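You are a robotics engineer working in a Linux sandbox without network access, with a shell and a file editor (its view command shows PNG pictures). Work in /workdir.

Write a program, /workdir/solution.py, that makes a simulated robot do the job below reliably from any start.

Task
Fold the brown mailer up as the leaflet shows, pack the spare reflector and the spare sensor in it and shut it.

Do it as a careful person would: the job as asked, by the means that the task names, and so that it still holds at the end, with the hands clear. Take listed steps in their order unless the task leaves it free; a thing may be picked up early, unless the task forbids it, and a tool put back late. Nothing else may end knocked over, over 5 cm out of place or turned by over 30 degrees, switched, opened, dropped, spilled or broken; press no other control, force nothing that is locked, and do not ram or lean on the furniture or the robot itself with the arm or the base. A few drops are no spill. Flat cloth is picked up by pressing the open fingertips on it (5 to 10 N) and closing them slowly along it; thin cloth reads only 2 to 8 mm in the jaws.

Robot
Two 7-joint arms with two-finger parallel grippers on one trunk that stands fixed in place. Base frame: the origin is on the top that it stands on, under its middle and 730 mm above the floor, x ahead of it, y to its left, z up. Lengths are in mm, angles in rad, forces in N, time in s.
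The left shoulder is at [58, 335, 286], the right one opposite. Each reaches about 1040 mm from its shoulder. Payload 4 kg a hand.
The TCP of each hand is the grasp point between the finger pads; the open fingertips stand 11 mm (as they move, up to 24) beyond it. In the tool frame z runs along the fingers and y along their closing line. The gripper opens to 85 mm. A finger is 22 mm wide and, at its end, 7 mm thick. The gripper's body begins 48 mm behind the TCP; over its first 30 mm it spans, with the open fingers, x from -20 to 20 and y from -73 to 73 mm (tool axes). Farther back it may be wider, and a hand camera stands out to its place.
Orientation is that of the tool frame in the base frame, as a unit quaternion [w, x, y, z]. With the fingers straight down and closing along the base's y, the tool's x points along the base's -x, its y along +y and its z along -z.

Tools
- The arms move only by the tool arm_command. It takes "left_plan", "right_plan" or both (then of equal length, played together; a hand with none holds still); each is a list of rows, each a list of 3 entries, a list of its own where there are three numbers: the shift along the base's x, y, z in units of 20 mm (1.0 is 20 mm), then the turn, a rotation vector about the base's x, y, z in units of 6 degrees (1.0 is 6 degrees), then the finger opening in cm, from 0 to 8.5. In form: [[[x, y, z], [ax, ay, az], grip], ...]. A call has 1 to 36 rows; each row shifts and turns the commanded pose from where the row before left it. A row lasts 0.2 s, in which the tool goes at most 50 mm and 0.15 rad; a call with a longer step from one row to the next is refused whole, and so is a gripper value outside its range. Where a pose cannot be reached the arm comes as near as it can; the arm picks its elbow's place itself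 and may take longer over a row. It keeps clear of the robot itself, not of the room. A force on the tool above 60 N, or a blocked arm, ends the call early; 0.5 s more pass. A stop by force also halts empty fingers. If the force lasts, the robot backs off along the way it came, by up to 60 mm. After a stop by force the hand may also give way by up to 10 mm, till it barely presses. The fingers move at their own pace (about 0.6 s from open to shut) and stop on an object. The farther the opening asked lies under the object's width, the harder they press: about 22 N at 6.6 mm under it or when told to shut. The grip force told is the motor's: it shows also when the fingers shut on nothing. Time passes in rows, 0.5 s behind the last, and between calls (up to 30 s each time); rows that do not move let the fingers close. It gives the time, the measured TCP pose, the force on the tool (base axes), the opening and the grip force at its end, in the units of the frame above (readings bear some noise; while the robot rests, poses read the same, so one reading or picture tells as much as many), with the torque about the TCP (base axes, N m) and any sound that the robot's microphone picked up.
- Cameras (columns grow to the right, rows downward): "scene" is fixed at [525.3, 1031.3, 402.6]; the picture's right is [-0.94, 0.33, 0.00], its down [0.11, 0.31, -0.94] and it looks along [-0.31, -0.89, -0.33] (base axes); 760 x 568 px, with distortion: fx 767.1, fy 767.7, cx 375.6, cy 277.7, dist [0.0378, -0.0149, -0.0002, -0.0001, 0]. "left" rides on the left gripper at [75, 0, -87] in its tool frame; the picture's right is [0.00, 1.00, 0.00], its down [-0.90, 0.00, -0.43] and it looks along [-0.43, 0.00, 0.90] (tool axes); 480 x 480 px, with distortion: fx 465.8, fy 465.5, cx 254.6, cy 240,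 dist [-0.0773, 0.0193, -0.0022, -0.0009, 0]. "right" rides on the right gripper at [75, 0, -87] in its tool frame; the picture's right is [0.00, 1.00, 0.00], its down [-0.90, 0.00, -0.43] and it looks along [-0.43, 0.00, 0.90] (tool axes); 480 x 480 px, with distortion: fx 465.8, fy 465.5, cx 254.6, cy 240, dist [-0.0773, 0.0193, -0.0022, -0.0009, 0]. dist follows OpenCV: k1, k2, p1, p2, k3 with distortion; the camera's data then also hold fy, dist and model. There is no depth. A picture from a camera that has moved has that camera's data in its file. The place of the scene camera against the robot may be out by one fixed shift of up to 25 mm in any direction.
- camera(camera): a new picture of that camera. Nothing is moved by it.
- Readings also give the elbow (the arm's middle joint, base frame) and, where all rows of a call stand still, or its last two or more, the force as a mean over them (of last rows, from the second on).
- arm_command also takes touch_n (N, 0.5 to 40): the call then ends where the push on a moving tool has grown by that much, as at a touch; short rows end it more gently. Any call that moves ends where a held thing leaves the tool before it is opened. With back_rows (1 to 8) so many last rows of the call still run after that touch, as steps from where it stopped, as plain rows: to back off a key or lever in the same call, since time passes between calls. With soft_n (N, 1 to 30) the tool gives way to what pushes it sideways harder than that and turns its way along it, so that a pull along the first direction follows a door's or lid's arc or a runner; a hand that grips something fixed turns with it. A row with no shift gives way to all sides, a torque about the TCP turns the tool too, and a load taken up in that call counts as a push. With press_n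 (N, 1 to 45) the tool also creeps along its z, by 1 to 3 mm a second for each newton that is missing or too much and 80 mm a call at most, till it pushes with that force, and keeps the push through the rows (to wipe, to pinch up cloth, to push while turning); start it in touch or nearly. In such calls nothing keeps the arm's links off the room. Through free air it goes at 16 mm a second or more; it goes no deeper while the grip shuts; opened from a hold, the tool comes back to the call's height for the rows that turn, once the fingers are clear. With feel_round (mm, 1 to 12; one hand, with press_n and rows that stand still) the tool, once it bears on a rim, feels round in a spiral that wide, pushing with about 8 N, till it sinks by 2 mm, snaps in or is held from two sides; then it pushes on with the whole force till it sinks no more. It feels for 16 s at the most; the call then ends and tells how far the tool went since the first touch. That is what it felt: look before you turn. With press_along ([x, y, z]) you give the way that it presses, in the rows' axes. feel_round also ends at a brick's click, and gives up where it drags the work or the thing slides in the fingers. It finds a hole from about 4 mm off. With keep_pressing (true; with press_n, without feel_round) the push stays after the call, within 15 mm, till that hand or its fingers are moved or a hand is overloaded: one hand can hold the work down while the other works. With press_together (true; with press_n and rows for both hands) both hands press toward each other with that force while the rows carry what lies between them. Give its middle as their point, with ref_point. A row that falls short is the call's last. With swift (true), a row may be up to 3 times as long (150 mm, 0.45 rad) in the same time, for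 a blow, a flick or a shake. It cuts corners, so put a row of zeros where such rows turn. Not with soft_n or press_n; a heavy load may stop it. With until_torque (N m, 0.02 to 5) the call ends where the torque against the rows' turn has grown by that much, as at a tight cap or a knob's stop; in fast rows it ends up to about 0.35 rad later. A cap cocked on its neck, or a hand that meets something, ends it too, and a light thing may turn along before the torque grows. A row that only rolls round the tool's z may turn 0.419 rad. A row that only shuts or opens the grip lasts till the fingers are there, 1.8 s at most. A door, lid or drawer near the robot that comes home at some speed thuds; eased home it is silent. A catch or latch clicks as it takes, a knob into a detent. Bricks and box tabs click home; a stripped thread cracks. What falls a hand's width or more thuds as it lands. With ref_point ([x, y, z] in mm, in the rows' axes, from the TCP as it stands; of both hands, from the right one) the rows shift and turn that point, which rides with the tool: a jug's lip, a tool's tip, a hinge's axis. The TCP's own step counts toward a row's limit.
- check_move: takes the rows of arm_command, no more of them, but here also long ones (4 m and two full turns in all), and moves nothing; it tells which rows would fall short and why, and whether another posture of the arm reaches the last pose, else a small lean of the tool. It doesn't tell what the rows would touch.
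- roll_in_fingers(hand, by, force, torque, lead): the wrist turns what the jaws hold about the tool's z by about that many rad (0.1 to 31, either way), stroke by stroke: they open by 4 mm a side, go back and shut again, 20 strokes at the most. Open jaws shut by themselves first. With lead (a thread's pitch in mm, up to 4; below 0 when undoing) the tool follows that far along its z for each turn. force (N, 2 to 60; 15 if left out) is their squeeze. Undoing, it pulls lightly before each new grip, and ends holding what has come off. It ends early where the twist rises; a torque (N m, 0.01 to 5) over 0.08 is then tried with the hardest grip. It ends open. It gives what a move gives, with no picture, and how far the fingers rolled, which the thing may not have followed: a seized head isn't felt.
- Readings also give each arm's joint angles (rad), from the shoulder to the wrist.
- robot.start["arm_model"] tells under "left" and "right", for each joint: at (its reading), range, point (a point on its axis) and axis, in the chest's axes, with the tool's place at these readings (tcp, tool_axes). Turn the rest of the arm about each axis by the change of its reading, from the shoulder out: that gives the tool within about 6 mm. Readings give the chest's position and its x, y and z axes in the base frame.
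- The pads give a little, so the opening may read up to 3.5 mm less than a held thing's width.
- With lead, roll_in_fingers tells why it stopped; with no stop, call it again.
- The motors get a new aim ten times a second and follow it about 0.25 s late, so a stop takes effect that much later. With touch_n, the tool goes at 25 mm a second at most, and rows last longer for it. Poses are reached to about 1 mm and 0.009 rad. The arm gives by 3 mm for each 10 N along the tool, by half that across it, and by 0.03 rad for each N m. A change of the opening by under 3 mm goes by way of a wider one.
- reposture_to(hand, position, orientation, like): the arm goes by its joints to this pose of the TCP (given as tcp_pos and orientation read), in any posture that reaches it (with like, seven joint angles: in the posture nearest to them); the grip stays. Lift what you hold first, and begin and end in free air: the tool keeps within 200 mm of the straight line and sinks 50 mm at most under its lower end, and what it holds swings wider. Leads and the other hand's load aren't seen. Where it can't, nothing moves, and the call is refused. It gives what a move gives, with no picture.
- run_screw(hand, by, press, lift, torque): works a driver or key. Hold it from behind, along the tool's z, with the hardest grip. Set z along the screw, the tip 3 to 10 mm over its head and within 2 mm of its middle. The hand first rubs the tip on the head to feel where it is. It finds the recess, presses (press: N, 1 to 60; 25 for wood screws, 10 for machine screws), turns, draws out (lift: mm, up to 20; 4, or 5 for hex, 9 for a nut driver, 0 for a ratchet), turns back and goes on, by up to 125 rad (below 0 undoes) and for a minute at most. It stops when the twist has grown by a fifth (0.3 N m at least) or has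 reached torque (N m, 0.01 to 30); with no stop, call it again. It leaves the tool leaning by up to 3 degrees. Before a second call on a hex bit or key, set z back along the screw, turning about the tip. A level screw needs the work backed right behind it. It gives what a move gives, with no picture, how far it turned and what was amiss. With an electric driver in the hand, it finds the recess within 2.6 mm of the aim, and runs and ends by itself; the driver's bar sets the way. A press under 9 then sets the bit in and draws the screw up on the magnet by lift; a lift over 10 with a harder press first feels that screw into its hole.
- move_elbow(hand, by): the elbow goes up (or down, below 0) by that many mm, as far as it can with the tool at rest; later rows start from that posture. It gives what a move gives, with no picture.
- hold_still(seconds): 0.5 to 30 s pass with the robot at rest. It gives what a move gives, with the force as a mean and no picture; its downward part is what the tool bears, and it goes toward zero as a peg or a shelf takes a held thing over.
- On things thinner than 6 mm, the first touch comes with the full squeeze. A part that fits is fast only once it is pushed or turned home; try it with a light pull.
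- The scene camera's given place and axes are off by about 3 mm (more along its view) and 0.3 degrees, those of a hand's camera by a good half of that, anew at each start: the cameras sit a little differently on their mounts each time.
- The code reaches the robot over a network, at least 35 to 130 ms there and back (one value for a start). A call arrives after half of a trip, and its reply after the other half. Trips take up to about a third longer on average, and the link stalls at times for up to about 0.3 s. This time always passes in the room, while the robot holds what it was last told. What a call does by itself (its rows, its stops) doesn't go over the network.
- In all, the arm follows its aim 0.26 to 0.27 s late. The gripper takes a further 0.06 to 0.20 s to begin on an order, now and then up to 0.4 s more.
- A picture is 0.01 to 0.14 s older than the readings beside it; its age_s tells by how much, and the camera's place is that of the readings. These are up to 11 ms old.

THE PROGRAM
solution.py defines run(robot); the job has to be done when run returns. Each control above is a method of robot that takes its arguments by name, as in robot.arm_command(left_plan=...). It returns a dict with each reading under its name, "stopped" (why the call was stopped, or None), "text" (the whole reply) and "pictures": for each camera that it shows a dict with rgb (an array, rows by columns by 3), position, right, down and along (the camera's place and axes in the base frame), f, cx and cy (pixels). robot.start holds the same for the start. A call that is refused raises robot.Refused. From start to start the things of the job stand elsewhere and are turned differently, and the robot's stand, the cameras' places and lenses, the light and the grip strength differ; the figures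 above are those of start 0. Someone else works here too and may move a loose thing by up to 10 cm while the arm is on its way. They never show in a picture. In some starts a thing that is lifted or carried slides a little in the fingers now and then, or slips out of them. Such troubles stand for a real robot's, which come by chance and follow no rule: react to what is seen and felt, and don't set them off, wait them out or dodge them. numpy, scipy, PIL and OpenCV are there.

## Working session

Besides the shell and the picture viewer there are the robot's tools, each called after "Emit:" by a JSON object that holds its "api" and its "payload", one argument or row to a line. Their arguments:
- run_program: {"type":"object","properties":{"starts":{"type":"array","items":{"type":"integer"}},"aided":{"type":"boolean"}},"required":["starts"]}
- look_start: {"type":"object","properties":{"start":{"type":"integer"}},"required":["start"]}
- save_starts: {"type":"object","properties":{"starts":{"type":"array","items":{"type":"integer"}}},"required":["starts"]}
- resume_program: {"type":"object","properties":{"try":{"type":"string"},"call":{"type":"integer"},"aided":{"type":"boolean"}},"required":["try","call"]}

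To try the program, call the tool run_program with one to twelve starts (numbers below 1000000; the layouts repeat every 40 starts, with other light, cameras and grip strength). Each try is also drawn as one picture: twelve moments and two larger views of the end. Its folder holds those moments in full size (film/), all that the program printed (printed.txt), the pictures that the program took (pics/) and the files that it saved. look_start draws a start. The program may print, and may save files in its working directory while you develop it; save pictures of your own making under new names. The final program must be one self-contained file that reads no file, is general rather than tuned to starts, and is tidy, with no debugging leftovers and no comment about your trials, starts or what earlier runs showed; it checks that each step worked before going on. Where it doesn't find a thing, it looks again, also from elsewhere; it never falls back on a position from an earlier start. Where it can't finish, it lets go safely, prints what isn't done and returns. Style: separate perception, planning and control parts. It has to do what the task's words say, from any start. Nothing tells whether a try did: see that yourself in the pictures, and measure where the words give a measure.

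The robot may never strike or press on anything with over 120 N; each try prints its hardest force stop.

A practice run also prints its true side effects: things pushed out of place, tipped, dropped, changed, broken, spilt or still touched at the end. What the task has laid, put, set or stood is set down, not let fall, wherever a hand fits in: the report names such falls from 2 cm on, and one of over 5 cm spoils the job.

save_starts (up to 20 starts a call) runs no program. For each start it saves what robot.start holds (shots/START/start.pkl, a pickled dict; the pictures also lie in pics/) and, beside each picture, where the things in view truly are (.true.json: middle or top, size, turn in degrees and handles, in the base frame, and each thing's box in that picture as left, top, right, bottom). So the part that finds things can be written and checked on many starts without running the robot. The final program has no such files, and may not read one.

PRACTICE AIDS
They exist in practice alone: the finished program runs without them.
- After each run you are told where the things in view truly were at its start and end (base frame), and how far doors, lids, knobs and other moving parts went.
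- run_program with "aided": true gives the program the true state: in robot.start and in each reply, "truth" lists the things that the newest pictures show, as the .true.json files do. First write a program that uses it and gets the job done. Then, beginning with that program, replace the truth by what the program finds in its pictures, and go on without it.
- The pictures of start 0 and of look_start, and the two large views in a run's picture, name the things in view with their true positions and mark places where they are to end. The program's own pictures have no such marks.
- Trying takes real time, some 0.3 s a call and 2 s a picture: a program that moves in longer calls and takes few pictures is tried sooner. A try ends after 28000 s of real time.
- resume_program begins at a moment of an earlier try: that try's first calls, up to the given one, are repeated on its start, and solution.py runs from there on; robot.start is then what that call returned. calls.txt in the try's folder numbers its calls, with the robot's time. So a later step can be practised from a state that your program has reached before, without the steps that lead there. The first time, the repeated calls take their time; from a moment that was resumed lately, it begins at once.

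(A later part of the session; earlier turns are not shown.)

Emit:
{"api": "run_program", "payload": {
  "starts": [300,305,311,314,318,323,326,329,332,337,343,347],
  "aided": false
}}

```text
start 300: the program ran to its end; ended at 701 s after 284 calls; force stops 0; side effects: none; picture: runs/090_start300/film.png
truly, at the start (base frame, mm): brown mailer middle [222.0, -104.0, 2.0], turned 62.0 degrees; spare reflector middle [242.0, 184.0, 9.0], turned -63.0 degrees; brown mailer inside top [219.0, -103.0, 3.0], turned 62.0 degrees; spare sensor middle [251.0, -596.0, 11.0], turned -68.0 degrees; brown mailer right front ear middle [371.0, -31.0, 2.0], turned to -0.0 degrees (shut 90.0, open 0.0); brown mailer front wall middle [308.0, -151.0, 2.0], turned to 0.0 degrees (shut 90.0, open 0.0); brown mailer right outer wall middle [289.0, 19.0, 2.0], turned to 0.0 degrees (shut 90.0, open 0.0); brown mailer right wall top middle [305.0, 50.0, 2.0], turned to 0.0 degrees (shut 90.0, open 0.0); brown mailer right inner wall middle [321.0, 80.0, 2.0], turned to 0.0 degrees (shut 90.0, open 0.0); brown mailer left front ear middle [244.0, -269.0, 2.0], turned to -0.0 degrees (shut 90.0, open 0.0); brown mailer right back ear middle [201.0, 60.0, 2.0], turned to 0.0 degrees (shut 90.0, open 0.0); brown mailer back wall middle [136.0, -58.0, 2.0], turned to -0.0 degrees (shut 90.0, open 0.0); brown mailer left outer wall middle [156.0, -228.0, 2.0], turned to 0.0 degrees (shut 90.0, open 0.0)
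truly, at the end (base frame, mm): brown mailer middle [285.0, 4.0, 2.0], turned 90.0 degrees; brown mailer right wall top middle [284.0, 109.0, 64.0], turned to 92.6 degrees (shut 90.0, open 0.0); brown mailer left wall top middle [285.0, -102.0, 64.0], turned to 91.6 degrees (shut 90.0, open 0.0); brown mailer right front ear middle [322.0, 109.0, 33.0], turned to 89.6 degrees (shut 90.0, open 0.0); brown mailer left front ear middle [323.0, -101.0, 33.0], turned to 89.6 degrees (shut 90.0, open 0.0); brown mailer right outer wall middle [284.0, 112.0, 33.0], turned to 89.6 degrees (shut 90.0, open 0.0); brown mailer left outer wall middle [285.0, -105.0, 33.0], turned to 89.5 degrees (shut 90.0, open 0.0); brown mailer right lid wing middle [280.0, 101.0, 39.0], turned to 89.0 degrees (shut 90.0, open 0.0); brown mailer left lid wing middle [281.0, -94.0, 39.0], turned to 89.0 degrees (shut 90.0, open 0.0); brown mailer right inner wall middle [284.0, 105.0, 33.0], turned to 86.7 degrees (shut 90.0, open 0.0); brown mailer left inner wall middle [285.0, -98.0, 33.0], turned to 87.8 degrees (shut 90.0, open 0.0); brown mailer lid middle [280.0, 3.0, 62.0], turned to 94.9 degrees (shut 90.0, open 0.0); brown mailer front wall middle [353.0, 4.0, 33.0], turned to 86.8 degrees (shut 90.0, open 0.0); brown mailer tuck flap middle [346.0, 4.0, 32.0], turned to 84.3 degrees (shut 90.0, open 0.0); brown mailer back wall middle [216.0, 3.0, 33.0], turned to 87.2 degrees (shut 90.0, open 0.0)
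truly, parts that move: brown mailer right front ear turns from 90 (shut) to 0 (open) degrees: -0 at the start, -78.8 to 172 on the way, 89.6 at the end; brown mailer front wall turns from 90 (shut) to 0 (open) degrees: 0 at the start, 0 to 161.8 on the way, 86.8 at the end; brown mailer right outer wall turns from 90 (shut) to 0 (open) degrees: 0 at the start, -0.1 to 90.4 on the way, 89.6 at the end; brown mailer right wall top turns from 90 (shut) to 0 (open) degrees: 0 at the start, 0 to 97 on the way, 92.6 at the end; brown mailer right inner wall turns from 90 (shut) to 0 (open) degrees: 0 at the start, 0 to 109.7 on the way, 86.7 at the end; brown mailer left front ear turns from 90 (shut) to 0 (open) degrees: -0 at the start, -78.8 to 167.7 on the way, 89.6 at the end; brown mailer right back ear turns from 90 (shut) to 0 (open) degrees: 0 at the start, 0 to 172 on the way, 89.6 at the end; brown mailer back wall turns from 90 (shut) to 0 (open) degrees: -0 at the start, -0 to 87.2 on the way, 87.2 at the end
pack: the reflector slipped out of the fingers
Done: the mailer is folded, packed and shut.

start 305: the program ran to its end; ended at 698 s after 280 calls; force stops 0; side effects: none; picture: runs/090_start305/film.png
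truly, at the start (base frame, mm): brown mailer middle [233.0, -36.0, 2.0], turned 79.0 degrees; spare reflector middle [166.0, 251.0, 9.0], turned 72.0 degrees; brown mailer inside top [229.0, -35.0, 3.0], turned 79.0 degrees; spare sensor middle [233.0, -366.0, 11.0], turned 72.0 degrees; brown mailer right front ear middle [355.0, 77.0, 2.0], turned to -0.0 degrees (shut 90.0, open 0.0); brown mailer right inner wall middle [275.0, 169.0, 2.0], turned to 0.0 degrees (shut 90.0, open 0.0); brown mailer right outer wall middle [261.0, 101.0, 2.0], turned to 0.0 degrees (shut 90.0, open 0.0); brown mailer left front ear middle [302.0, -187.0, 2.0], turned to -0.0 degrees (shut 90.0, open 0.0); brown mailer front wall middle [329.0, -55.0, 2.0], turned to 0.0 degrees (shut 90.0, open 0.0); brown mailer left inner wall middle [192.0, -241.0, 2.0], turned to 0.0 degrees (shut 90.0, open 0.0); brown mailer right back ear middle [165.0, 115.0, 2.0], turned to 0.0 degrees (shut 90.0, open 0.0); brown mailer left wall top middle [199.0, -208.0, 2.0], turned to 0.0 degrees (shut 90.0, open 0.0); brown mailer left outer wall middle [206.0, -173.0, 2.0], turned to 0.0 degrees (shut 90.0, open 0.0)
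truly, at the end (base frame, mm): brown mailer middle [279.0, 2.0, 2.0], turned 90.0 degrees; brown mailer right wall top middle [278.0, 107.0, 65.0], turned to 90.0 degrees (shut 90.0, open 0.0); brown mailer left wall top middle [279.0, -103.0, 65.0], turned to 89.2 degrees (shut 90.0, open 0.0); brown mailer right front ear middle [318.0, 107.0, 34.0], turned to 89.5 degrees (shut 90.0, open 0.0); brown mailer left front ear middle [319.0, -103.0, 34.0], turned to 89.5 degrees (shut 90.0, open 0.0); brown mailer right outer wall middle [278.0, 111.0, 33.0], turned to 89.5 degrees (shut 90.0, open 0.0); brown mailer left outer wall middle [279.0, -106.0, 33.0], turned to 89.5 degrees (shut 90.0, open 0.0); brown mailer right lid wing middle [272.0, 99.0, 38.0], turned to 89.0 degrees (shut 90.0, open 0.0); brown mailer right inner wall middle [278.0, 104.0, 34.0], turned to 89.3 degrees (shut 90.0, open 0.0); brown mailer left lid wing middle [273.0, -95.0, 38.0], turned to 89.0 degrees (shut 90.0, open 0.0); brown mailer left inner wall middle [279.0, -99.0, 34.0], turned to 90.2 degrees (shut 90.0, open 0.0); brown mailer lid middle [272.0, 2.0, 62.0], turned to 96.6 degrees (shut 90.0, open 0.0); brown mailer front wall middle [348.0, 2.0, 33.0], turned to 84.8 degrees (shut 90.0, open 0.0); brown mailer tuck flap middle [340.0, 2.0, 32.0], turned to 82.2 degrees (shut 90.0, open 0.0); brown mailer back wall middle [210.0, 2.0, 33.0], turned to 85.4 degrees (shut 90.0, open 0.0)
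truly, parts that move: brown mailer right front ear turns from 90 (shut) to 0 (open) degrees: -0 at the start, -78.8 to 165.2 on the way, 89.5 at the end; brown mailer right inner wall turns from 90 (shut) to 0 (open) degrees: 0 at the start, 0 to 110.4 on the way, 89.3 at the end; brown mailer right outer wall turns from 90 (shut) to 0 (open) degrees: 0 at the start, -0.1 to 90.5 on the way, 89.5 at the end; brown mailer left front ear turns from 90 (shut) to 0 (open) degrees: -0 at the start, -78.8 to 166.2 on the way, 89.5 at the end; brown mailer front wall turns from 90 (shut) to 0 (open) degrees: 0 at the start, 0 to 161.8 on the way, 84.8 at the end; brown mailer left inner wall turns from 90 (shut) to 0 (open) degrees: 0 at the start, 0 to 110 on the way, 90.2 at the end; brown mailer right back ear turns from 90 (shut) to 0 (open) degrees: 0 at the start, 0 to 172 on the way, 89.5 at the end; brown mailer left wall top turns from 90 (shut) to 0 (open) degrees: 0 at the start, 0 to 91.6 on the way, 89.2 at the end
Done: the mailer is folded, packed and shut.

start 311: the program ran to its end; ended at 625 s after 260 calls; force stops 0; side effects: none; picture: runs/090_start311/film.png
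truly, at the start (base frame, mm): brown mailer middle [236.0, -22.0, 2.0], turned 84.0 degrees; spare reflector middle [197.0, 371.0, 9.0], turned 123.0 degrees; brown mailer inside top [232.0, -21.0, 3.0], turned 84.0 degrees; spare sensor middle [184.0, -342.0, 11.0], turned 25.0 degrees; brown mailer right front ear middle [346.0, 103.0, 2.0], turned to -0.0 degrees (shut 90.0, open 0.0); brown mailer left front ear middle [319.0, -165.0, 2.0], turned to -0.0 degrees (shut 90.0, open 0.0); brown mailer right wall top middle [253.0, 152.0, 2.0], turned to 0.0 degrees (shut 90.0, open 0.0); brown mailer right inner wall middle [257.0, 186.0, 2.0], turned to 0.0 degrees (shut 90.0, open 0.0); brown mailer right outer wall middle [250.0, 118.0, 2.0], turned to 0.0 degrees (shut 90.0, open 0.0); brown mailer front wall middle [333.0, -31.0, 2.0], turned to 0.0 degrees (shut 90.0, open 0.0); brown mailer left wall top middle [219.0, -196.0, 2.0], turned to 0.0 degrees (shut 90.0, open 0.0); brown mailer left inner wall middle [215.0, -230.0, 2.0], turned to 0.0 degrees (shut 90.0, open 0.0); brown mailer left outer wall middle [222.0, -161.0, 2.0], turned to 0.0 degrees (shut 90.0, open 0.0); brown mailer right back ear middle [153.0, 122.0, 2.0], turned to 0.0 degrees (shut 90.0, open 0.0)
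truly, at the end (base frame, mm): brown mailer middle [284.0, 1.0, 2.0], turned 89.0 degrees; brown mailer right wall top middle [286.0, 107.0, 64.0], turned to 92.5 degrees (shut 90.0, open 0.0); brown mailer left wall top middle [282.0, -104.0, 64.0], turned to 91.3 degrees (shut 90.0, open 0.0); brown mailer right front ear middle [325.0, 106.0, 34.0], turned to 89.5 degrees (shut 90.0, open 0.0); brown mailer left front ear middle [321.0, -104.0, 34.0], turned to 89.5 degrees (shut 90.0, open 0.0); brown mailer right outer wall middle [286.0, 110.0, 33.0], turned to 89.5 degrees (shut 90.0, open 0.0); brown mailer left outer wall middle [281.0, -107.0, 33.0], turned to 89.5 degrees (shut 90.0, open 0.0); brown mailer right lid wing middle [281.0, 99.0, 38.0], turned to 89.0 degrees (shut 90.0, open 0.0); brown mailer left lid wing middle [277.0, -96.0, 38.0], turned to 89.0 degrees (shut 90.0, open 0.0); brown mailer right inner wall middle [286.0, 103.0, 33.0], turned to 86.8 degrees (shut 90.0, open 0.0); brown mailer left inner wall middle [282.0, -100.0, 33.0], turned to 88.1 degrees (shut 90.0, open 0.0); brown mailer lid middle [278.0, 2.0, 62.0], turned to 95.8 degrees (shut 90.0, open 0.0); brown mailer front wall middle [353.0, 0.0, 33.0], turned to 85.5 degrees (shut 90.0, open 0.0); brown mailer tuck flap middle [345.0, 0.0, 32.0], turned to 83.2 degrees (shut 90.0, open 0.0); brown mailer back wall middle [215.0, 3.0, 33.0], turned to 86.3 degrees (shut 90.0, open 0.0)
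truly, parts that move: brown mailer right front ear turns from 90 (shut) to 0 (open) degrees: -0 at the start, -78.8 to 168.6 on the way, 89.5 at the end; brown mailer left front ear turns from 90 (shut) to 0 (open) degrees: -0 at the start, -78.8 to 166.8 on the way, 89.5 at the end; brown mailer right wall top turns from 90 (shut) to 0 (open) degrees: 0 at the start, 0 to 95 on the way, 92.5 at the end; brown mailer right inner wall turns from 90 (shut) to 0 (open) degrees: 0 at the start, 0 to 109.9 on the way, 86.8 at the end; brown mailer right outer wall turns from 90 (shut) to 0 (open) degrees: 0 at the start, -0.1 to 90.4 on the way, 89.5 at the end; brown mailer front wall turns from 90 (shut) to 0 (open) degrees: 0 at the start, 0 to 161.8 on the way, 85.5 at the end; brown mailer left wall top turns from 90 (shut) to 0 (open) degrees: 0 at the start, 0 to 93.8 on the way, 91.3 at the end; brown mailer left inner wall turns from 90 (shut) to 0 (open) degrees: 0 at the start, 0 to 109.9 on the way, 88.1 at the end
Done: the mailer is folded, packed and shut.

start 314: the program ran to its end; ended at 687 s after 267 calls; force stops 0; side effects: none; picture: runs/090_start314/film.png
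truly, at the start (base frame, mm): brown mailer middle [204.0, -77.0, 2.0], turned 92.0 degrees; spare reflector middle [26.0, 144.0, 9.0], turned 63.0 degrees; brown mailer inside top [200.0, -77.0, 3.0], turned 92.0 degrees; spare sensor middle [209.0, -450.0, 11.0], turned -130.0 degrees; brown mailer front wall middle [302.0, -73.0, 2.0], turned to 0.0 degrees (shut 90.0, open 0.0); brown mailer right front ear middle [296.0, 62.0, 2.0], turned to -0.0 degrees (shut 90.0, open 0.0); brown mailer left front ear middle [306.0, -208.0, 2.0], turned to -0.0 degrees (shut 90.0, open 0.0); brown mailer right outer wall middle [199.0, 63.0, 2.0], turned to 0.0 degrees (shut 90.0, open 0.0); brown mailer left outer wall middle [210.0, -217.0, 2.0], turned to 0.0 degrees (shut 90.0, open 0.0); brown mailer right wall top middle [198.0, 98.0, 2.0], turned to 0.0 degrees (shut 90.0, open 0.0); brown mailer left wall top middle [211.0, -252.0, 2.0], turned to 0.0 degrees (shut 90.0, open 0.0); brown mailer right inner wall middle [196.0, 132.0, 2.0], turned to 0.0 degrees (shut 90.0, open 0.0); brown mailer back wall middle [106.0, -81.0, 2.0], turned to -0.0 degrees (shut 90.0, open 0.0); brown mailer left inner wall middle [212.0, -286.0, 2.0], turned to 0.0 degrees (shut 90.0, open 0.0); brown mailer right back ear middle [103.0, 54.0, 2.0], turned to 0.0 degrees (shut 90.0, open 0.0); brown mailer left back ear middle [113.0, -215.0, 2.0], turned to 0.0 degrees (shut 90.0, open 0.0)
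truly, at the end (base frame, mm): brown mailer middle [284.0, 4.0, 2.0], turned 90.0 degrees; brown mailer right wall top middle [284.0, 109.0, 64.0], turned to 92.1 degrees (shut 90.0, open 0.0); brown mailer left wall top middle [284.0, -101.0, 64.0], turned to 91.2 degrees (shut 90.0, open 0.0); brown mailer right front ear middle [323.0, 109.0, 34.0], turned to 89.5 degrees (shut 90.0, open 0.0); brown mailer left front ear middle [323.0, -101.0, 34.0], turned to 89.5 degrees (shut 90.0, open 0.0); brown mailer right outer wall middle [284.0, 113.0, 33.0], turned to 89.5 degrees (shut 90.0, open 0.0); brown mailer right lid wing middle [279.0, 101.0, 38.0], turned to 89.0 degrees (shut 90.0, open 0.0); brown mailer left outer wall middle [284.0, -105.0, 33.0], turned to 89.5 degrees (shut 90.0, open 0.0); brown mailer right inner wall middle [284.0, 105.0, 33.0], turned to 87.3 degrees (shut 90.0, open 0.0); brown mailer left lid wing middle [279.0, -93.0, 38.0], turned to 89.0 degrees (shut 90.0, open 0.0); brown mailer left inner wall middle [284.0, -97.0, 33.0], turned to 88.1 degrees (shut 90.0, open 0.0); brown mailer lid middle [278.0, 4.0, 62.0], turned to 96.0 degrees (shut 90.0, open 0.0); brown mailer front wall middle [353.0, 4.0, 33.0], turned to 85.6 degrees (shut 90.0, open 0.0); brown mailer tuck flap middle [345.0, 4.0, 32.0], turned to 82.9 degrees (shut 90.0, open 0.0); brown mailer back wall middle [215.0, 4.0, 33.0], turned to 86.0 degrees (shut 90.0, open 0.0)
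truly, parts that move: brown mailer front wall turns from 90 (shut) to 0 (open) degrees: 0 at the start, 0 to 161.9 on the way, 85.6 at the end; brown mailer right front ear turns from 90 (shut) to 0 (open) degrees: -0 at the start, -78.9 to 167.6 on the way, 89.5 at the end; brown mailer left front ear turns from 90 (shut) to 0 (open) degrees: -0 at the start, -78.9 to 168.1 on the way, 89.5 at the end; brown mailer right outer wall turns from 90 (shut) to 0 (open) degrees: 0 at the start, -0.1 to 90.4 on the way, 89.5 at the end; brown mailer left outer wall turns from 90 (shut) to 0 (open) degrees: 0 at the start, -0.1 to 90.4 on the way, 89.5 at the end; brown mailer right wall top turns from 90 (shut) to 0 (open) degrees: 0 at the start, 0 to 95.7 on the way, 92.1 at the end; brown mailer left wall top turns from 90 (shut) to 0 (open) degrees: 0 at the start, 0 to 94.2 on the way, 91.2 at the end; brown mailer right inner wall turns from 90 (shut) to 0 (open) degrees: 0 at the start, 0 to 109.8 on the way, 87.3 at the end
Done: the mailer is folded, packed and shut.

start 318: the program ran to its end; ended at 633 s after 251 calls; force stops 0; side effects: none; picture: runs/090_start318/film.png
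truly, at the start (base frame, mm): brown mailer middle [156.0, -20.0, 2.0], turned 76.0 degrees; spare reflector middle [180.0, 308.0, 9.0], turned 159.0 degrees; brown mailer inside top [153.0, -19.0, 3.0], turned 76.0 degrees; spare sensor middle [262.0, -374.0, 11.0], turned 111.0 degrees; brown mailer right front ear middle [283.0, 87.0, 2.0], turned to -0.0 degrees (shut 90.0, open 0.0); brown mailer right inner wall middle [208.0, 183.0, 2.0], turned to 0.0 degrees (shut 90.0, open 0.0); brown mailer right wall top middle [199.0, 149.0, 2.0], turned to 0.0 degrees (shut 90.0, open 0.0); brown mailer right outer wall middle [191.0, 116.0, 2.0], turned to 0.0 degrees (shut 90.0, open 0.0); brown mailer front wall middle [251.0, -44.0, 2.0], turned to 0.0 degrees (shut 90.0, open 0.0); brown mailer left front ear middle [217.0, -175.0, 2.0], turned to -0.0 degrees (shut 90.0, open 0.0)
truly, at the end (base frame, mm): brown mailer middle [284.0, 3.0, 2.0], turned 91.0 degrees; brown mailer right wall top middle [283.0, 108.0, 64.0], turned to 91.8 degrees (shut 90.0, open 0.0); brown mailer left wall top middle [285.0, -102.0, 64.0], turned to 91.1 degrees (shut 90.0, open 0.0); brown mailer right front ear middle [322.0, 108.0, 34.0], turned to 89.5 degrees (shut 90.0, open 0.0); brown mailer left front ear middle [324.0, -102.0, 34.0], turned to 89.5 degrees (shut 90.0, open 0.0); brown mailer right outer wall middle [283.0, 111.0, 33.0], turned to 89.5 degrees (shut 90.0, open 0.0); brown mailer left outer wall middle [285.0, -106.0, 33.0], turned to 89.5 degrees (shut 90.0, open 0.0); brown mailer right lid wing middle [278.0, 100.0, 39.0], turned to 89.0 degrees (shut 90.0, open 0.0); brown mailer left lid wing middle [280.0, -95.0, 39.0], turned to 89.0 degrees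 (shut 90.0, open 0.0); brown mailer right inner wall middle [283.0, 104.0, 33.0], turned to 87.6 degrees (shut 90.0, open 0.0); brown mailer left inner wall middle [285.0, -99.0, 33.0], turned to 88.2 degrees (shut 90.0, open 0.0); brown mailer lid middle [279.0, 3.0, 62.0], turned to 95.3 degrees (shut 90.0, open 0.0); brown mailer front wall middle [353.0, 4.0, 33.0], turned to 85.2 degrees (shut 90.0, open 0.0); brown mailer tuck flap middle [345.0, 4.0, 32.0], turned to 83.7 degrees (shut 90.0, open 0.0); brown mailer back wall middle [216.0, 2.0, 33.0], turned to 86.7 degrees (shut 90.0, open 0.0)
truly, parts that move: brown mailer right front ear turns from 90 (shut) to 0 (open) degrees: -0 at the start, -78.9 to 166.4 on the way, 89.5 at the end; brown mailer right inner wall turns from 90 (shut) to 0 (open) degrees: 0 at the start, 0 to 109.4 on the way, 87.6 at the end; brown mailer right wall top turns from 90 (shut) to 0 (open) degrees: 0 at the start, 0 to 95.2 on the way, 91.8 at the end; brown mailer right outer wall turns from 90 (shut) to 0 (open) degrees: 0 at the start, -0.1 to 90.4 on the way, 89.5 at the end; brown mailer front wall turns from 90 (shut) to 0 (open) degrees: 0 at the start, 0 to 161.8 on the way, 85.2 at the end; brown mailer left front ear turns from 90 (shut) to 0 (open) degrees: -0 at the start, -78.9 to 168.2 on the way, 89.5 at the end; brown mailer right back ear turns from 90 (shut) to 0 (open) degrees: 0 at the start, 0 to 172 on the way, 89.6 at the end; brown mailer left wall top turns from 90 (shut) to 0 (open) degrees: 0 at the start, 0 to 93.4 on the way, 91.1 at the end
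Done: the mailer is folded, packed and shut.

start 323: the program ran to its end; ended at 738 s after 295 calls; force stops 0; side effects: none; picture: runs/090_start323/film.png
truly, at the start (base frame, mm): brown mailer middle [177.0, 94.0, 2.0], turned -115.0 degrees; spare reflector middle [163.0, -202.0, 9.0], turned -124.0 degrees; brown mailer inside top [180.0, 93.0, 3.0], turned -115.0 degrees; spare sensor middle [313.0, 363.0, 11.0], turned -155.0 degrees; leaflet middle [496.0, 413.0, 133.0], turned -88.0 degrees; brown mailer lid middle [352.0, 11.0, 2.0], turned to -0.0 degrees (shut 90.0, open 0.0); brown mailer left inner wall middle [266.0, 283.0, 2.0], turned to 0.0 degrees (shut 90.0, open 0.0); brown mailer tuck flap middle [436.0, -29.0, 2.0], turned to -0.0 degrees (shut 90.0, open 0.0); brown mailer right lid wing middle [302.0, -99.0, 2.0], turned to 0.0 degrees (shut 90.0, open 0.0); brown mailer back wall middle [265.0, 52.0, 2.0], turned to -0.0 degrees (shut 90.0, open 0.0); brown mailer left lid wing middle [405.0, 119.0, 2.0], turned to 0.0 degrees (shut 90.0, open 0.0); brown mailer left wall top middle [252.0, 252.0, 2.0], turned to 0.0 degrees (shut 90.0, open 0.0); brown mailer left back ear middle [322.0, 175.0, 2.0], turned to 0.0 degrees (shut 90.0, open 0.0); brown mailer right back ear middle [206.0, -69.0, 2.0], turned to 0.0 degrees (shut 90.0, open 0.0); brown mailer left outer wall middle [237.0, 221.0, 2.0], turned to 0.0 degrees (shut 90.0, open 0.0); brown mailer right outer wall middle [117.0, -32.0, 2.0], turned to 0.0 degrees (shut 90.0, open 0.0)
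truly, at the end (base frame, mm): brown mailer middle [191.0, -161.0, 2.0], turned 90.0 degrees; brown mailer left wall top middle [192.0, -267.0, 65.0], turned to 90.9 degrees (shut 90.0, open 0.0); brown mailer right wall top middle [190.0, -56.0, 65.0], turned to 90.1 degrees (shut 90.0, open 0.0); brown mailer left front ear middle [231.0, -266.0, 34.0], turned to 89.5 degrees (shut 90.0, open 0.0); brown mailer right front ear middle [230.0, -56.0, 34.0], turned to 89.5 degrees (shut 90.0, open 0.0); brown mailer left outer wall middle [192.0, -270.0, 33.0], turned to 89.5 degrees (shut 90.0, open 0.0); brown mailer right outer wall middle [190.0, -53.0, 33.0], turned to 89.5 degrees (shut 90.0, open 0.0); brown mailer left lid wing middle [185.0, -259.0, 38.0], turned to 89.0 degrees (shut 90.0, open 0.0); brown mailer left inner wall middle [192.0, -263.0, 33.0], turned to 88.5 degrees (shut 90.0, open 0.0); brown mailer right lid wing middle [184.0, -64.0, 38.0], turned to 89.0 degrees (shut 90.0, open 0.0); brown mailer right inner wall middle [190.0, -60.0, 34.0], turned to 89.2 degrees (shut 90.0, open 0.0); brown mailer lid middle [184.0, -161.0, 62.0], turned to 96.9 degrees (shut 90.0, open 0.0); brown mailer front wall middle [260.0, -161.0, 33.0], turned to 84.9 degrees (shut 90.0, open 0.0); brown mailer tuck flap middle [252.0, -161.0, 32.0], turned to 81.9 degrees (shut 90.0, open 0.0); brown mailer back wall middle [122.0, -162.0, 33.0], turned to 85.1 degrees (shut 90.0, open 0.0)
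truly, parts that move: brown mailer lid turns from 90 (shut) to 0 (open) degrees: -0 at the start, -24.8 to 96.9 on the way, 96.9 at the end; brown mailer left inner wall turns from 90 (shut) to 0 (open) degrees: 0 at the start, 0 to 108.9 on the way, 88.5 at the end; brown mailer tuck flap turns from 90 (shut) to 0 (open) degrees: -0 at the start, -0 to 112.7 on the way, 81.9 at the end; brown mailer right lid wing turns from 90 (shut) to 0 (open) degrees: 0 at the start, -0.5 to 96.2 on the way, 89 at the end; brown mailer back wall turns from 90 (shut) to 0 (open) degrees: -0 at the start, -0.2 to 86 on the way, 85.1 at the end; brown mailer left lid wing turns from 90 (shut) to 0 (open) degrees: 0 at the start, -0.2 to 95.2 on the way, 89 at the end; brown mailer left wall top turns from 90 (shut) to 0 (open) degrees: 0 at the start, 0 to 93.6 on the way, 90.9 at the end; brown mailer left back ear turns from 90 (shut) to 0 (open) degrees: 0 at the start, 0 to 172 on the way, 89.5 at the end
Done: the mailer is folded, packed and shut.

start 326: the program ran to its end; ended at 657 s after 267 calls; force stops 0; side effects: none; picture: runs/090_start326/film.png
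truly, at the start (base frame, mm): brown mailer middle [254.0, 68.0, 2.0], turned 56.0 degrees; spare reflector middle [290.0, 352.0, 9.0], turned -95.0 degrees; brown mailer inside top [251.0, 70.0, 3.0], turned 56.0 degrees; spare sensor middle [150.0, -247.0, 11.0], turned -73.0 degrees; brown mailer right inner wall middle [370.0, 242.0, 2.0], turned to 0.0 degrees (shut 90.0, open 0.0); brown mailer front wall middle [336.0, 14.0, 2.0], turned to 0.0 degrees (shut 90.0, open 0.0); brown mailer right wall top middle [351.0, 214.0, 2.0], turned to 0.0 degrees (shut 90.0, open 0.0); brown mailer right front ear middle [409.0, 127.0, 2.0], turned to -0.0 degrees (shut 90.0, open 0.0); brown mailer right outer wall middle [332.0, 185.0, 2.0], turned to 0.0 degrees (shut 90.0, open 0.0); brown mailer right back ear middle [248.0, 234.0, 2.0], turned to 0.0 degrees (shut 90.0, open 0.0); brown mailer left front ear middle [260.0, -98.0, 2.0], turned to -0.0 degrees (shut 90.0, open 0.0); brown mailer right lid wing middle [157.0, 277.0, 2.0], turned to 0.0 degrees (shut 90.0, open 0.0)
truly, at the end (base frame, mm): brown mailer middle [283.0, 1.0, 2.0], turned 90.0 degrees; brown mailer left wall top middle [283.0, -104.0, 65.0], turned to 89.3 degrees (shut 90.0, open 0.0); brown mailer right wall top middle [283.0, 106.0, 64.0], turned to 92.0 degrees (shut 90.0, open 0.0); brown mailer left front ear middle [321.0, -104.0, 34.0], turned to 89.6 degrees (shut 90.0, open 0.0); brown mailer right front ear middle [322.0, 106.0, 34.0], turned to 89.6 degrees (shut 90.0, open 0.0); brown mailer left outer wall middle [282.0, -107.0, 33.0], turned to 89.5 degrees (shut 90.0, open 0.0); brown mailer right outer wall middle [283.0, 110.0, 33.0], turned to 89.5 degrees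 (shut 90.0, open 0.0); brown mailer left lid wing middle [278.0, -96.0, 39.0], turned to 89.0 degrees (shut 90.0, open 0.0); brown mailer right lid wing middle [279.0, 99.0, 39.0], turned to 89.0 degrees (shut 90.0, open 0.0); brown mailer left inner wall middle [283.0, -100.0, 34.0], turned to 90.0 degrees (shut 90.0, open 0.0); brown mailer right inner wall middle [283.0, 103.0, 33.0], turned to 87.4 degrees (shut 90.0, open 0.0); brown mailer lid middle [278.0, 1.0, 62.0], turned to 95.1 degrees (shut 90.0, open 0.0); brown mailer front wall middle [351.0, 1.0, 33.0], turned to 86.5 degrees (shut 90.0, open 0.0); brown mailer tuck flap middle [344.0, 1.0, 32.0], turned to 83.9 degrees (shut 90.0, open 0.0); brown mailer back wall middle [215.0, 1.0, 33.0], turned to 86.9 degrees (shut 90.0, open 0.0)
truly, parts that move: brown mailer right inner wall turns from 90 (shut) to 0 (open) degrees: 0 at the start, 0 to 109.1 on the way, 87.4 at the end; brown mailer front wall turns from 90 (shut) to 0 (open) degrees: 0 at the start, 0 to 161.8 on the way, 86.5 at the end; brown mailer right wall top turns from 90 (shut) to 0 (open) degrees: 0 at the start, 0 to 98.9 on the way, 92 at the end; brown mailer right front ear turns from 90 (shut) to 0 (open) degrees: -0 at the start, -78.8 to 171.6 on the way, 89.6 at the end; brown mailer right outer wall turns from 90 (shut) to 0 (open) degrees: 0 at the start, -0.1 to 90.4 on the way, 89.5 at the end; brown mailer right back ear turns from 90 (shut) to 0 (open) degrees: 0 at the start, 0 to 172 on the way, 89.6 at the end; brown mailer left front ear turns from 90 (shut) to 0 (open) degrees: -0 at the start, -78.8 to 166.5 on the way, 89.6 at the end; brown mailer right lid wing turns from 90 (shut) to 0 (open) degrees: 0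 at the start, 0 to 95.4 on the way, 89 at the end
Done: the mailer is folded, packed and shut.

start 329: the program ran to its end; ended at 765 s after 297 calls; force stops 0; side effects: none; picture: runs/090_start329/film.png
truly, at the start (base frame, mm): brown mailer middle [130.0, -121.0, 2.0], turned -91.0 degrees; spare reflector middle [82.0, -558.0, 9.0], turned 98.0 degrees; brown mailer inside top [134.0, -121.0, 3.0], turned -91.0 degrees; spare sensor middle [257.0, 227.0, 11.0], turned 43.0 degrees; brown mailer left lid wing middle [327.0, -3.0, 2.0], turned to 0.0 degrees (shut 90.0, open 0.0); brown mailer tuck flap middle [417.0, -125.0, 2.0], turned to -0.0 degrees (shut 90.0, open 0.0); brown mailer lid middle [324.0, -123.0, 2.0], turned to -0.0 degrees (shut 90.0, open 0.0); rusty roller middle [165.0, -934.0, 28.0], turned -90.0 degrees; leaflet middle [472.0, 210.0, 133.0], turned -82.0 degrees; brown mailer left back ear middle [228.0, 13.0, 2.0], turned to 0.0 degrees (shut 90.0, open 0.0); brown mailer back wall middle [228.0, -122.0, 2.0], turned to -0.0 degrees (shut 90.0, open 0.0); roller cradle middle [165.0, -970.0, 10.0], turned -90.0 degrees; rusty roller middle [165.0, -1006.0, 28.0], turned -90.0 degrees; brown mailer right lid wing middle [324.0, -244.0, 2.0], turned to 0.0 degrees (shut 90.0, open 0.0); brown mailer left outer wall middle [131.0, 19.0, 2.0], turned to 0.0 degrees (shut 90.0, open 0.0); brown mailer left wall top middle [132.0, 54.0, 2.0], turned to 0.0 degrees (shut 90.0, open 0.0)
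truly, at the end (base frame, mm): brown mailer middle [189.0, -191.0, 2.0], turned 90.0 degrees; brown mailer left wall top middle [189.0, -296.0, 64.0], turned to 92.3 degrees (shut 90.0, open 0.0); brown mailer right wall top middle [190.0, -86.0, 65.0], turned to 85.5 degrees (shut 90.0, open 0.0); brown mailer left front ear middle [228.0, -296.0, 34.0], turned to 89.5 degrees (shut 90.0, open 0.0); brown mailer right front ear middle [229.0, -86.0, 34.0], turned to 89.5 degrees (shut 90.0, open 0.0); brown mailer left outer wall middle [189.0, -300.0, 33.0], turned to 89.5 degrees (shut 90.0, open 0.0); brown mailer right outer wall middle [190.0, -83.0, 33.0], turned to 89.5 degrees (shut 90.0, open 0.0); brown mailer left lid wing middle [183.0, -289.0, 38.0], turned to 89.0 degrees (shut 90.0, open 0.0); brown mailer left inner wall middle [189.0, -293.0, 33.0], turned to 87.1 degrees (shut 90.0, open 0.0); brown mailer right lid wing middle [184.0, -94.0, 38.0], turned to 89.0 degrees (shut 90.0, open 0.0); brown mailer right inner wall middle [190.0, -90.0, 34.0], turned to 93.8 degrees (shut 90.0, open 0.0); brown mailer lid middle [183.0, -191.0, 62.0], turned to 96.4 degrees (shut 90.0, open 0.0); brown mailer front wall middle [258.0, -191.0, 33.0], turned to 85.2 degrees (shut 90.0, open 0.0); brown mailer tuck flap middle [250.0, -191.0, 32.0], turned to 82.5 degrees (shut 90.0, open 0.0); brown mailer back wall middle [120.0, -191.0, 33.0], turned to 85.6 degrees (shut 90.0, open 0.0); leaflet middle [472.0, 210.0, 133.0], turned -82.0 degrees
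truly, parts that move: brown mailer left lid wing turns from 90 (shut) to 0 (open) degrees: 0 at the start, -0.2 to 96.3 on the way, 89 at the end; brown mailer tuck flap turns from 90 (shut) to 0 (open) degrees: -0 at the start, -0 to 112.9 on the way, 82.5 at the end; brown mailer lid turns from 90 (shut) to 0 (open) degrees: -0 at the start, -24.4 to 96.4 on the way, 96.4 at the end; brown mailer left back ear turns from 90 (shut) to 0 (open) degrees: 0 at the start, 0 to 172 on the way, 89.5 at the end; brown mailer back wall turns from 90 (shut) to 0 (open) degrees: -0 at the start, -0.4 to 88.1 on the way, 85.6 at the end; brown mailer right lid wing turns from 90 (shut) to 0 (open) degrees: 0 at the start, 0 to 95.2 on the way, 89 at the end; brown mailer left outer wall turns from 90 (shut) to 0 (open) degrees: 0 at the start, -0.1 to 90.4 on the way, 89.5 at the end; brown mailer left wall top turns from 90 (shut) to 0 (open) degrees: 0 at the start, 0 to 94.6 on the way, 92.3 at the end
Done: the mailer is folded, packed and shut.

start 332: the program ran to its end; ended at 732 s after 299 calls; force stops 0; side effects: none; picture: runs/090_start332/film.png
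truly, at the start (base frame, mm): brown mailer middle [229.0, -113.0, 2.0], turned 77.0 degrees; spare reflector middle [176.0, 210.0, 9.0], turned 5.0 degrees; brown mailer inside top [225.0, -112.0, 3.0], turned 77.0 degrees; spare sensor middle [216.0, -619.0, 11.0], turned -33.0 degrees; brown mailer right front ear middle [354.0, -3.0, 2.0], turned to -0.0 degrees (shut 90.0, open 0.0); brown mailer front wall middle [324.0, -135.0, 2.0], turned to 0.0 degrees (shut 90.0, open 0.0); lid middle [280.0, -910.0, 22.0], turned -90.0 degrees; brown mailer right outer wall middle [260.0, 24.0, 2.0], turned to 0.0 degrees (shut 90.0, open 0.0); brown mailer left front ear middle [292.0, -266.0, 2.0], turned to -0.0 degrees (shut 90.0, open 0.0); brown mailer right wall top middle [268.0, 58.0, 2.0], turned to 0.0 degrees (shut 90.0, open 0.0); brown mailer right inner wall middle [276.0, 91.0, 2.0], turned to 0.0 degrees (shut 90.0, open 0.0); leaflet middle [-171.0, -509.0, 133.0], turned 89.0 degrees
truly, at the end (base frame, mm): brown mailer middle [284.0, 2.0, 2.0], turned 90.0 degrees; brown mailer right wall top middle [284.0, 108.0, 64.0], turned to 92.2 degrees (shut 90.0, open 0.0); brown mailer left wall top middle [284.0, -103.0, 65.0], turned to 90.7 degrees (shut 90.0, open 0.0); brown mailer left front ear middle [322.0, -103.0, 33.0], turned to 89.6 degrees (shut 90.0, open 0.0); brown mailer right front ear middle [322.0, 108.0, 33.0], turned to 89.6 degrees (shut 90.0, open 0.0); brown mailer right outer wall middle [284.0, 111.0, 33.0], turned to 89.5 degrees (shut 90.0, open 0.0); brown mailer left outer wall middle [284.0, -106.0, 33.0], turned to 89.5 degrees (shut 90.0, open 0.0); brown mailer right lid wing middle [279.0, 100.0, 39.0], turned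 to 89.0 degrees (shut 90.0, open 0.0); brown mailer left lid wing middle [279.0, -95.0, 39.0], turned to 89.0 degrees (shut 90.0, open 0.0); brown mailer left inner wall middle [284.0, -99.0, 33.0], turned to 88.6 degrees (shut 90.0, open 0.0); brown mailer right inner wall middle [284.0, 104.0, 33.0], turned to 87.1 degrees (shut 90.0, open 0.0); brown mailer lid middle [278.0, 2.0, 62.0], turned to 95.6 degrees (shut 90.0, open 0.0); brown mailer front wall middle [352.0, 2.0, 33.0], turned to 86.8 degrees (shut 90.0, open 0.0); brown mailer tuck flap middle [345.0, 2.0, 32.0], turned to 83.4 degrees (shut 90.0, open 0.0); brown mailer back wall middle [215.0, 2.0, 33.0], turned to 86.4 degrees (shut 90.0, open 0.0)
truly, parts that move: brown mailer right front ear turns from 90 (shut) to 0 (open) degrees: -0 at the start, -78.8 to 169.8 on the way, 89.6 at the end; brown mailer front wall turns from 90 (shut) to 0 (open) degrees: 0 at the start, 0 to 161.9 on the way, 86.8 at the end; brown mailer right outer wall turns from 90 (shut) to 0 (open) degrees: 0 at the start, -0.1 to 90.4 on the way, 89.5 at the end; brown mailer left front ear turns from 90 (shut) to 0 (open) degrees: -0 at the start, -78.8 to 164.8 on the way, 89.6 at the end; brown mailer right wall top turns from 90 (shut) to 0 (open) degrees: 0 at the start, 0 to 95.8 on the way, 92.2 at the end; brown mailer right inner wall turns from 90 (shut) to 0 (open) degrees: 0 at the start, 0 to 101.3 on the way, 87.1 at the end; brown mailer left outer wall turns from 90 (shut) to 0 (open) degrees: 0 at the start, -0.1 to 90.4 on the way, 89.5 at the end; brown mailer left wall top turns from 90 (shut) to 0 (open) degrees: 0 at the start, 0 to 93.7 on the way, 90.7 at the end
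clear away: the fingers missed the reflector
pack: the sensor slipped out of the fingers
Done: the mailer is folded, packed and shut.

start 337: the program ran to its end; ended at 650 s after 264 calls; force stops 0; side effects: none; picture: runs/090_start337/film.png
truly, at the start (base frame, mm): brown mailer middle [240.0, 227.0, 2.0], turned 111.0 degrees; spare reflector middle [316.0, 578.0, 9.0], turned 54.0 degrees; brown mailer inside top [236.0, 226.0, 3.0], turned 111.0 degrees; spare sensor middle [75.0, -145.0, 11.0], turned 36.0 degrees; brown mailer left inner wall middle [316.0, 32.0, 2.0], turned to 0.0 degrees (shut 90.0, open 0.0); brown mailer left wall top middle [303.0, 64.0, 2.0], turned to 0.0 degrees (shut 90.0, open 0.0); brown mailer left outer wall middle [291.0, 96.0, 2.0], turned to 0.0 degrees (shut 90.0, open 0.0); brown mailer left front ear middle [379.0, 136.0, 2.0], turned to -0.0 degrees (shut 90.0, open 0.0); brown mailer left back ear middle [199.0, 66.0, 2.0], turned to 0.0 degrees (shut 90.0, open 0.0); brown mailer right front ear middle [282.0, 388.0, 2.0], turned to -0.0 degrees (shut 90.0, open 0.0); brown mailer front wall middle [331.0, 262.0, 2.0], turned to 0.0 degrees (shut 90.0, open 0.0); brown mailer right inner wall middle [165.0, 422.0, 2.0], turned to 0.0 degrees (shut 90.0, open 0.0); brown mailer left lid wing middle [101.0, 44.0, 2.0], turned to 0.0 degrees (shut 90.0, open 0.0); brown mailer right wall top middle [177.0, 390.0, 2.0], turned to 0.0 degrees (shut 90.0, open 0.0); brown mailer back wall middle [149.0, 191.0, 2.0], turned to -0.0 degrees (shut 90.0, open 0.0); brown mailer right outer wall middle [190.0, 358.0, 2.0], turned to 0.0 degrees (shut 90.0, open 0.0)
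truly, at the end (base frame, mm): brown mailer middle [278.0, 3.0, 2.0], turned 90.0 degrees; brown mailer left wall top middle [278.0, -103.0, 65.0], turned to 90.8 degrees (shut 90.0, open 0.0); brown mailer right wall top middle [278.0, 108.0, 64.0], turned to 91.8 degrees (shut 90.0, open 0.0); brown mailer left front ear middle [316.0, -103.0, 34.0], turned to 89.5 degrees (shut 90.0, open 0.0); brown mailer right front ear middle [317.0, 108.0, 34.0], turned to 89.5 degrees (shut 90.0, open 0.0); brown mailer left outer wall middle [278.0, -106.0, 33.0], turned to 89.5 degrees (shut 90.0, open 0.0); brown mailer right outer wall middle [278.0, 111.0, 33.0], turned to 89.5 degrees (shut 90.0, open 0.0); brown mailer left lid wing middle [274.0, -95.0, 39.0], turned to 89.0 degrees (shut 90.0, open 0.0); brown mailer right lid wing middle [275.0, 100.0, 39.0], turned to 89.0 degrees (shut 90.0, open 0.0); brown mailer left inner wall middle [278.0, -99.0, 33.0], turned to 88.5 degrees (shut 90.0, open 0.0); brown mailer right inner wall middle [278.0, 104.0, 33.0], turned to 87.6 degrees (shut 90.0, open 0.0); brown mailer lid middle [273.0, 3.0, 62.0], turned to 94.8 degrees (shut 90.0, open 0.0); brown mailer front wall middle [347.0, 2.0, 33.0], turned to 86.0 degrees (shut 90.0, open 0.0); brown mailer tuck flap middle [340.0, 2.0, 32.0], turned to 84.3 degrees (shut 90.0, open 0.0); brown mailer back wall middle [210.0, 3.0, 33.0], turned to 87.2 degrees (shut 90.0, open 0.0)
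truly, parts that move: brown mailer left inner wall turns from 90 (shut) to 0 (open) degrees: 0 at the start, 0 to 110.1 on the way, 88.5 at the end; brown mailer left wall top turns from 90 (shut) to 0 (open) degrees: 0 at the start, -0.2 to 94.1 on the way, 90.8 at the end; brown mailer left outer wall turns from 90 (shut) to 0 (open) degrees: 0 at the start, -0.1 to 90.4 on the way, 89.5 at the end; brown mailer left front ear turns from 90 (shut) to 0 (open) degrees: -0 at the start, -78.8 to 166.2 on the way, 89.5 at the end; brown mailer left back ear turns from 90 (shut) to 0 (open) degrees: 0 at the start, 0 to 172 on the way, 89.6 at the end; brown mailer right front ear turns from 90 (shut) to 0 (open) degrees: -0 at the start, -78.8 to 170.6 on the way, 89.5 at the end; brown mailer front wall turns from 90 (shut) to 0 (open) degrees: 0 at the start, 0 to 161.7 on the way, 86 at the end; brown mailer right inner wall turns from 90 (shut) to 0 (open) degrees: 0 at the start, 0 to 109.9 on the way, 87.6 at the end
Done: the mailer is folded, packed and shut.

start 343: the program ran to its end; ended at 669 s after 274 calls; force stops 0; side effects: none; picture: runs/090_start343/film.png
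truly, at the start (base frame, mm): brown mailer middle [198.0, 89.0, 2.0], turned 58.0 degrees; spare reflector middle [164.0, 402.0, 9.0], turned 45.0 degrees; brown mailer inside top [195.0, 91.0, 3.0], turned 58.0 degrees; spare sensor middle [44.0, -241.0, 11.0], turned 2.0 degrees; brown mailer front wall middle [281.0, 37.0, 2.0], turned to 0.0 degrees (shut 90.0, open 0.0); brown mailer right front ear middle [352.0, 152.0, 2.0], turned to -0.0 degrees (shut 90.0, open 0.0); brown mailer left front ear middle [209.0, -77.0, 2.0], turned to -0.0 degrees (shut 90.0, open 0.0); brown mailer right outer wall middle [273.0, 207.0, 2.0], turned to 0.0 degrees (shut 90.0, open 0.0); brown mailer right wall top middle [291.0, 237.0, 2.0], turned to 0.0 degrees (shut 90.0, open 0.0); brown mailer left outer wall middle [124.0, -30.0, 2.0], turned to 0.0 degrees (shut 90.0, open 0.0); brown mailer right inner wall middle [309.0, 266.0, 2.0], turned to 0.0 degrees (shut 90.0, open 0.0); brown mailer left wall top middle [106.0, -60.0, 2.0], turned to 0.0 degrees (shut 90.0, open 0.0); brown mailer back wall middle [115.0, 141.0, 2.0], turned to -0.0 degrees (shut 90.0, open 0.0); brown mailer left inner wall middle [87.0, -89.0, 2.0], turned to 0.0 degrees (shut 90.0, open 0.0); brown mailer right back ear middle [188.0, 254.0, 2.0], turned to 0.0 degrees (shut 90.0, open 0.0); brown mailer left back ear middle [45.0, 26.0, 2.0], turned to 0.0 degrees (shut 90.0, open 0.0)
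truly, at the end (base frame, mm): brown mailer middle [280.0, -3.0, 2.0], turned 89.0 degrees; brown mailer right wall top middle [281.0, 102.0, 64.0], turned to 91.9 degrees (shut 90.0, open 0.0); brown mailer left wall top middle [278.0, -108.0, 64.0], turned to 91.3 degrees (shut 90.0, open 0.0); brown mailer left front ear middle [316.0, -109.0, 33.0], turned to 89.6 degrees (shut 90.0, open 0.0); brown mailer right front ear middle [320.0, 101.0, 33.0], turned to 89.6 degrees (shut 90.0, open 0.0); brown mailer right outer wall middle [281.0, 105.0, 33.0], turned to 89.5 degrees (shut 90.0, open 0.0); brown mailer left outer wall middle [278.0, -112.0, 33.0], turned to 89.5 degrees (shut 90.0, open 0.0); brown mailer right lid wing middle [276.0, 94.0, 38.0], turned to 89.0 degrees (shut 90.0, open 0.0); brown mailer left lid wing middle [273.0, -100.0, 38.0], turned to 89.0 degrees (shut 90.0, open 0.0); brown mailer right inner wall middle [281.0, 98.0, 33.0], turned to 87.4 degrees (shut 90.0, open 0.0); brown mailer left inner wall middle [278.0, -105.0, 33.0], turned to 88.0 degrees (shut 90.0, open 0.0); brown mailer lid middle [274.0, -3.0, 62.0], turned to 96.0 degrees (shut 90.0, open 0.0); brown mailer front wall middle [348.0, -4.0, 33.0], turned to 86.7 degrees (shut 90.0, open 0.0); brown mailer tuck flap middle [341.0, -4.0, 32.0], turned to 83.0 degrees (shut 90.0, open 0.0); brown mailer back wall middle [211.0, -2.0, 33.0], turned to 86.0 degrees (shut 90.0, open 0.0)
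truly, parts that move: brown mailer front wall turns from 90 (shut) to 0 (open) degrees: 0 at the start, 0 to 161.8 on the way, 86.7 at the end; brown mailer right front ear turns from 90 (shut) to 0 (open) degrees: -0 at the start, -78.8 to 171.3 on the way, 89.6 at the end; brown mailer left front ear turns from 90 (shut) to 0 (open) degrees: -0 at the start, -78.8 to 165.5 on the way, 89.6 at the end; brown mailer right outer wall turns from 90 (shut) to 0 (open) degrees: 0 at the start, -0.1 to 90.4 on the way, 89.5 at the end; brown mailer right wall top turns from 90 (shut) to 0 (open) degrees: 0 at the start, 0 to 95.5 on the way, 91.9 at the end; brown mailer left outer wall turns from 90 (shut) to 0 (open) degrees: 0 at the start, -0.1 to 90.4 on the way, 89.5 at the end; brown mailer right inner wall turns from 90 (shut) to 0 (open) degrees: 0 at the start, 0 to 109.8 on the way, 87.4 at the end; brown mailer left wall top turns from 90 (shut) to 0 (open) degrees: 0 at the start, 0 to 93.6 on the way, 91.3 at the end
Done: the mailer is folded, packed and shut.

start 347: the program ran to its end; ended at 705 s after 283 calls; force stops 0; side effects: none; picture: runs/090_start347/film.png
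truly, at the start (base frame, mm): brown mailer middle [229.0, -114.0, 2.0], turned 54.0 degrees; spare reflector middle [276.0, 234.0, 9.0], turned 114.0 degrees; brown mailer inside top [225.0, -112.0, 3.0], turned 54.0 degrees; spare sensor middle [235.0, -492.0, 11.0], turned -118.0 degrees; brown mailer right front ear middle [387.0, -63.0, 2.0], turned to -0.0 degrees (shut 90.0, open 0.0); brown mailer right inner wall middle [353.0, 54.0, 2.0], turned to 0.0 degrees (shut 90.0, open 0.0); brown mailer right wall top middle [332.0, 26.0, 2.0], turned to 0.0 degrees (shut 90.0, open 0.0); brown mailer right outer wall middle [312.0, -2.0, 2.0], turned to 0.0 degrees (shut 90.0, open 0.0); brown mailer front wall middle [307.0, -172.0, 2.0], turned to 0.0 degrees (shut 90.0, open 0.0); brown mailer left front ear middle [226.0, -280.0, 2.0], turned to -0.0 degrees (shut 90.0, open 0.0); brown mailer right back ear middle [231.0, 52.0, 2.0], turned to 0.0 degrees (shut 90.0, open 0.0)
truly, at the end (base frame, mm): brown mailer middle [284.0, 3.0, 2.0], turned 91.0 degrees; brown mailer right wall top middle [283.0, 108.0, 64.0], turned to 92.4 degrees (shut 90.0, open 0.0); brown mailer left wall top middle [285.0, -103.0, 64.0], turned to 91.7 degrees (shut 90.0, open 0.0); brown mailer right front ear middle [321.0, 108.0, 33.0], turned to 89.6 degrees (shut 90.0, open 0.0); brown mailer left front ear middle [323.0, -102.0, 33.0], turned to 89.6 degrees (shut 90.0, open 0.0); brown mailer right outer wall middle [283.0, 111.0, 33.0], turned to 89.5 degrees (shut 90.0, open 0.0); brown mailer left outer wall middle [285.0, -106.0, 33.0], turned to 89.5 degrees (shut 90.0, open 0.0); brown mailer right lid wing middle [277.0, 100.0, 38.0], turned to 89.0 degrees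 (shut 90.0, open 0.0); brown mailer right inner wall middle [283.0, 104.0, 33.0], turned to 87.0 degrees (shut 90.0, open 0.0); brown mailer left lid wing middle [279.0, -95.0, 38.0], turned to 89.0 degrees (shut 90.0, open 0.0); brown mailer left inner wall middle [285.0, -99.0, 33.0], turned to 87.7 degrees (shut 90.0, open 0.0); brown mailer lid middle [278.0, 3.0, 62.0], turned to 96.3 degrees (shut 90.0, open 0.0); brown mailer front wall middle [352.0, 3.0, 33.0], turned to 86.9 degrees (shut 90.0, open 0.0); brown mailer tuck flap middle [345.0, 3.0, 32.0], turned to 82.7 degrees (shut 90.0, open 0.0); brown mailer back wall middle [215.0, 2.0, 33.0], turned to 85.8 degrees (shut 90.0, open 0.0)
truly, parts that move: brown mailer right front ear turns from 90 (shut) to 0 (open) degrees: -0 at the start, -78.9 to 169.9 on the way, 89.6 at the end; brown mailer right inner wall turns from 90 (shut) to 0 (open) degrees: 0 at the start, 0 to 100.7 on the way, 87 at the end; brown mailer right wall top turns from 90 (shut) to 0 (open) degrees: 0 at the start, 0 to 97 on the way, 92.4 at the end; brown mailer right outer wall turns from 90 (shut) to 0 (open) degrees: 0 at the start, -0.1 to 90.4 on the way, 89.5 at the end; brown mailer front wall turns from 90 (shut) to 0 (open) degrees: 0 at the start, 0 to 161.9 on the way, 86.9 at the end; brown mailer left front ear turns from 90 (shut) to 0 (open) degrees: -0 at the start, -78.9 to 166 on the way, 89.6 at the end; brown mailer right back ear turns from 90 (shut) to 0 (open) degrees: 0 at the start, 0 to 172 on the way, 89.5 at the end; brown mailer left outer wall turns from 90 (shut) to 0 (open) degrees: 0 at the start, -0.1 to 90.4 on the way, 89.5 at the end
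pack: the sensor slipped out of the fingers
Done: the mailer is folded, packed and shut.
```

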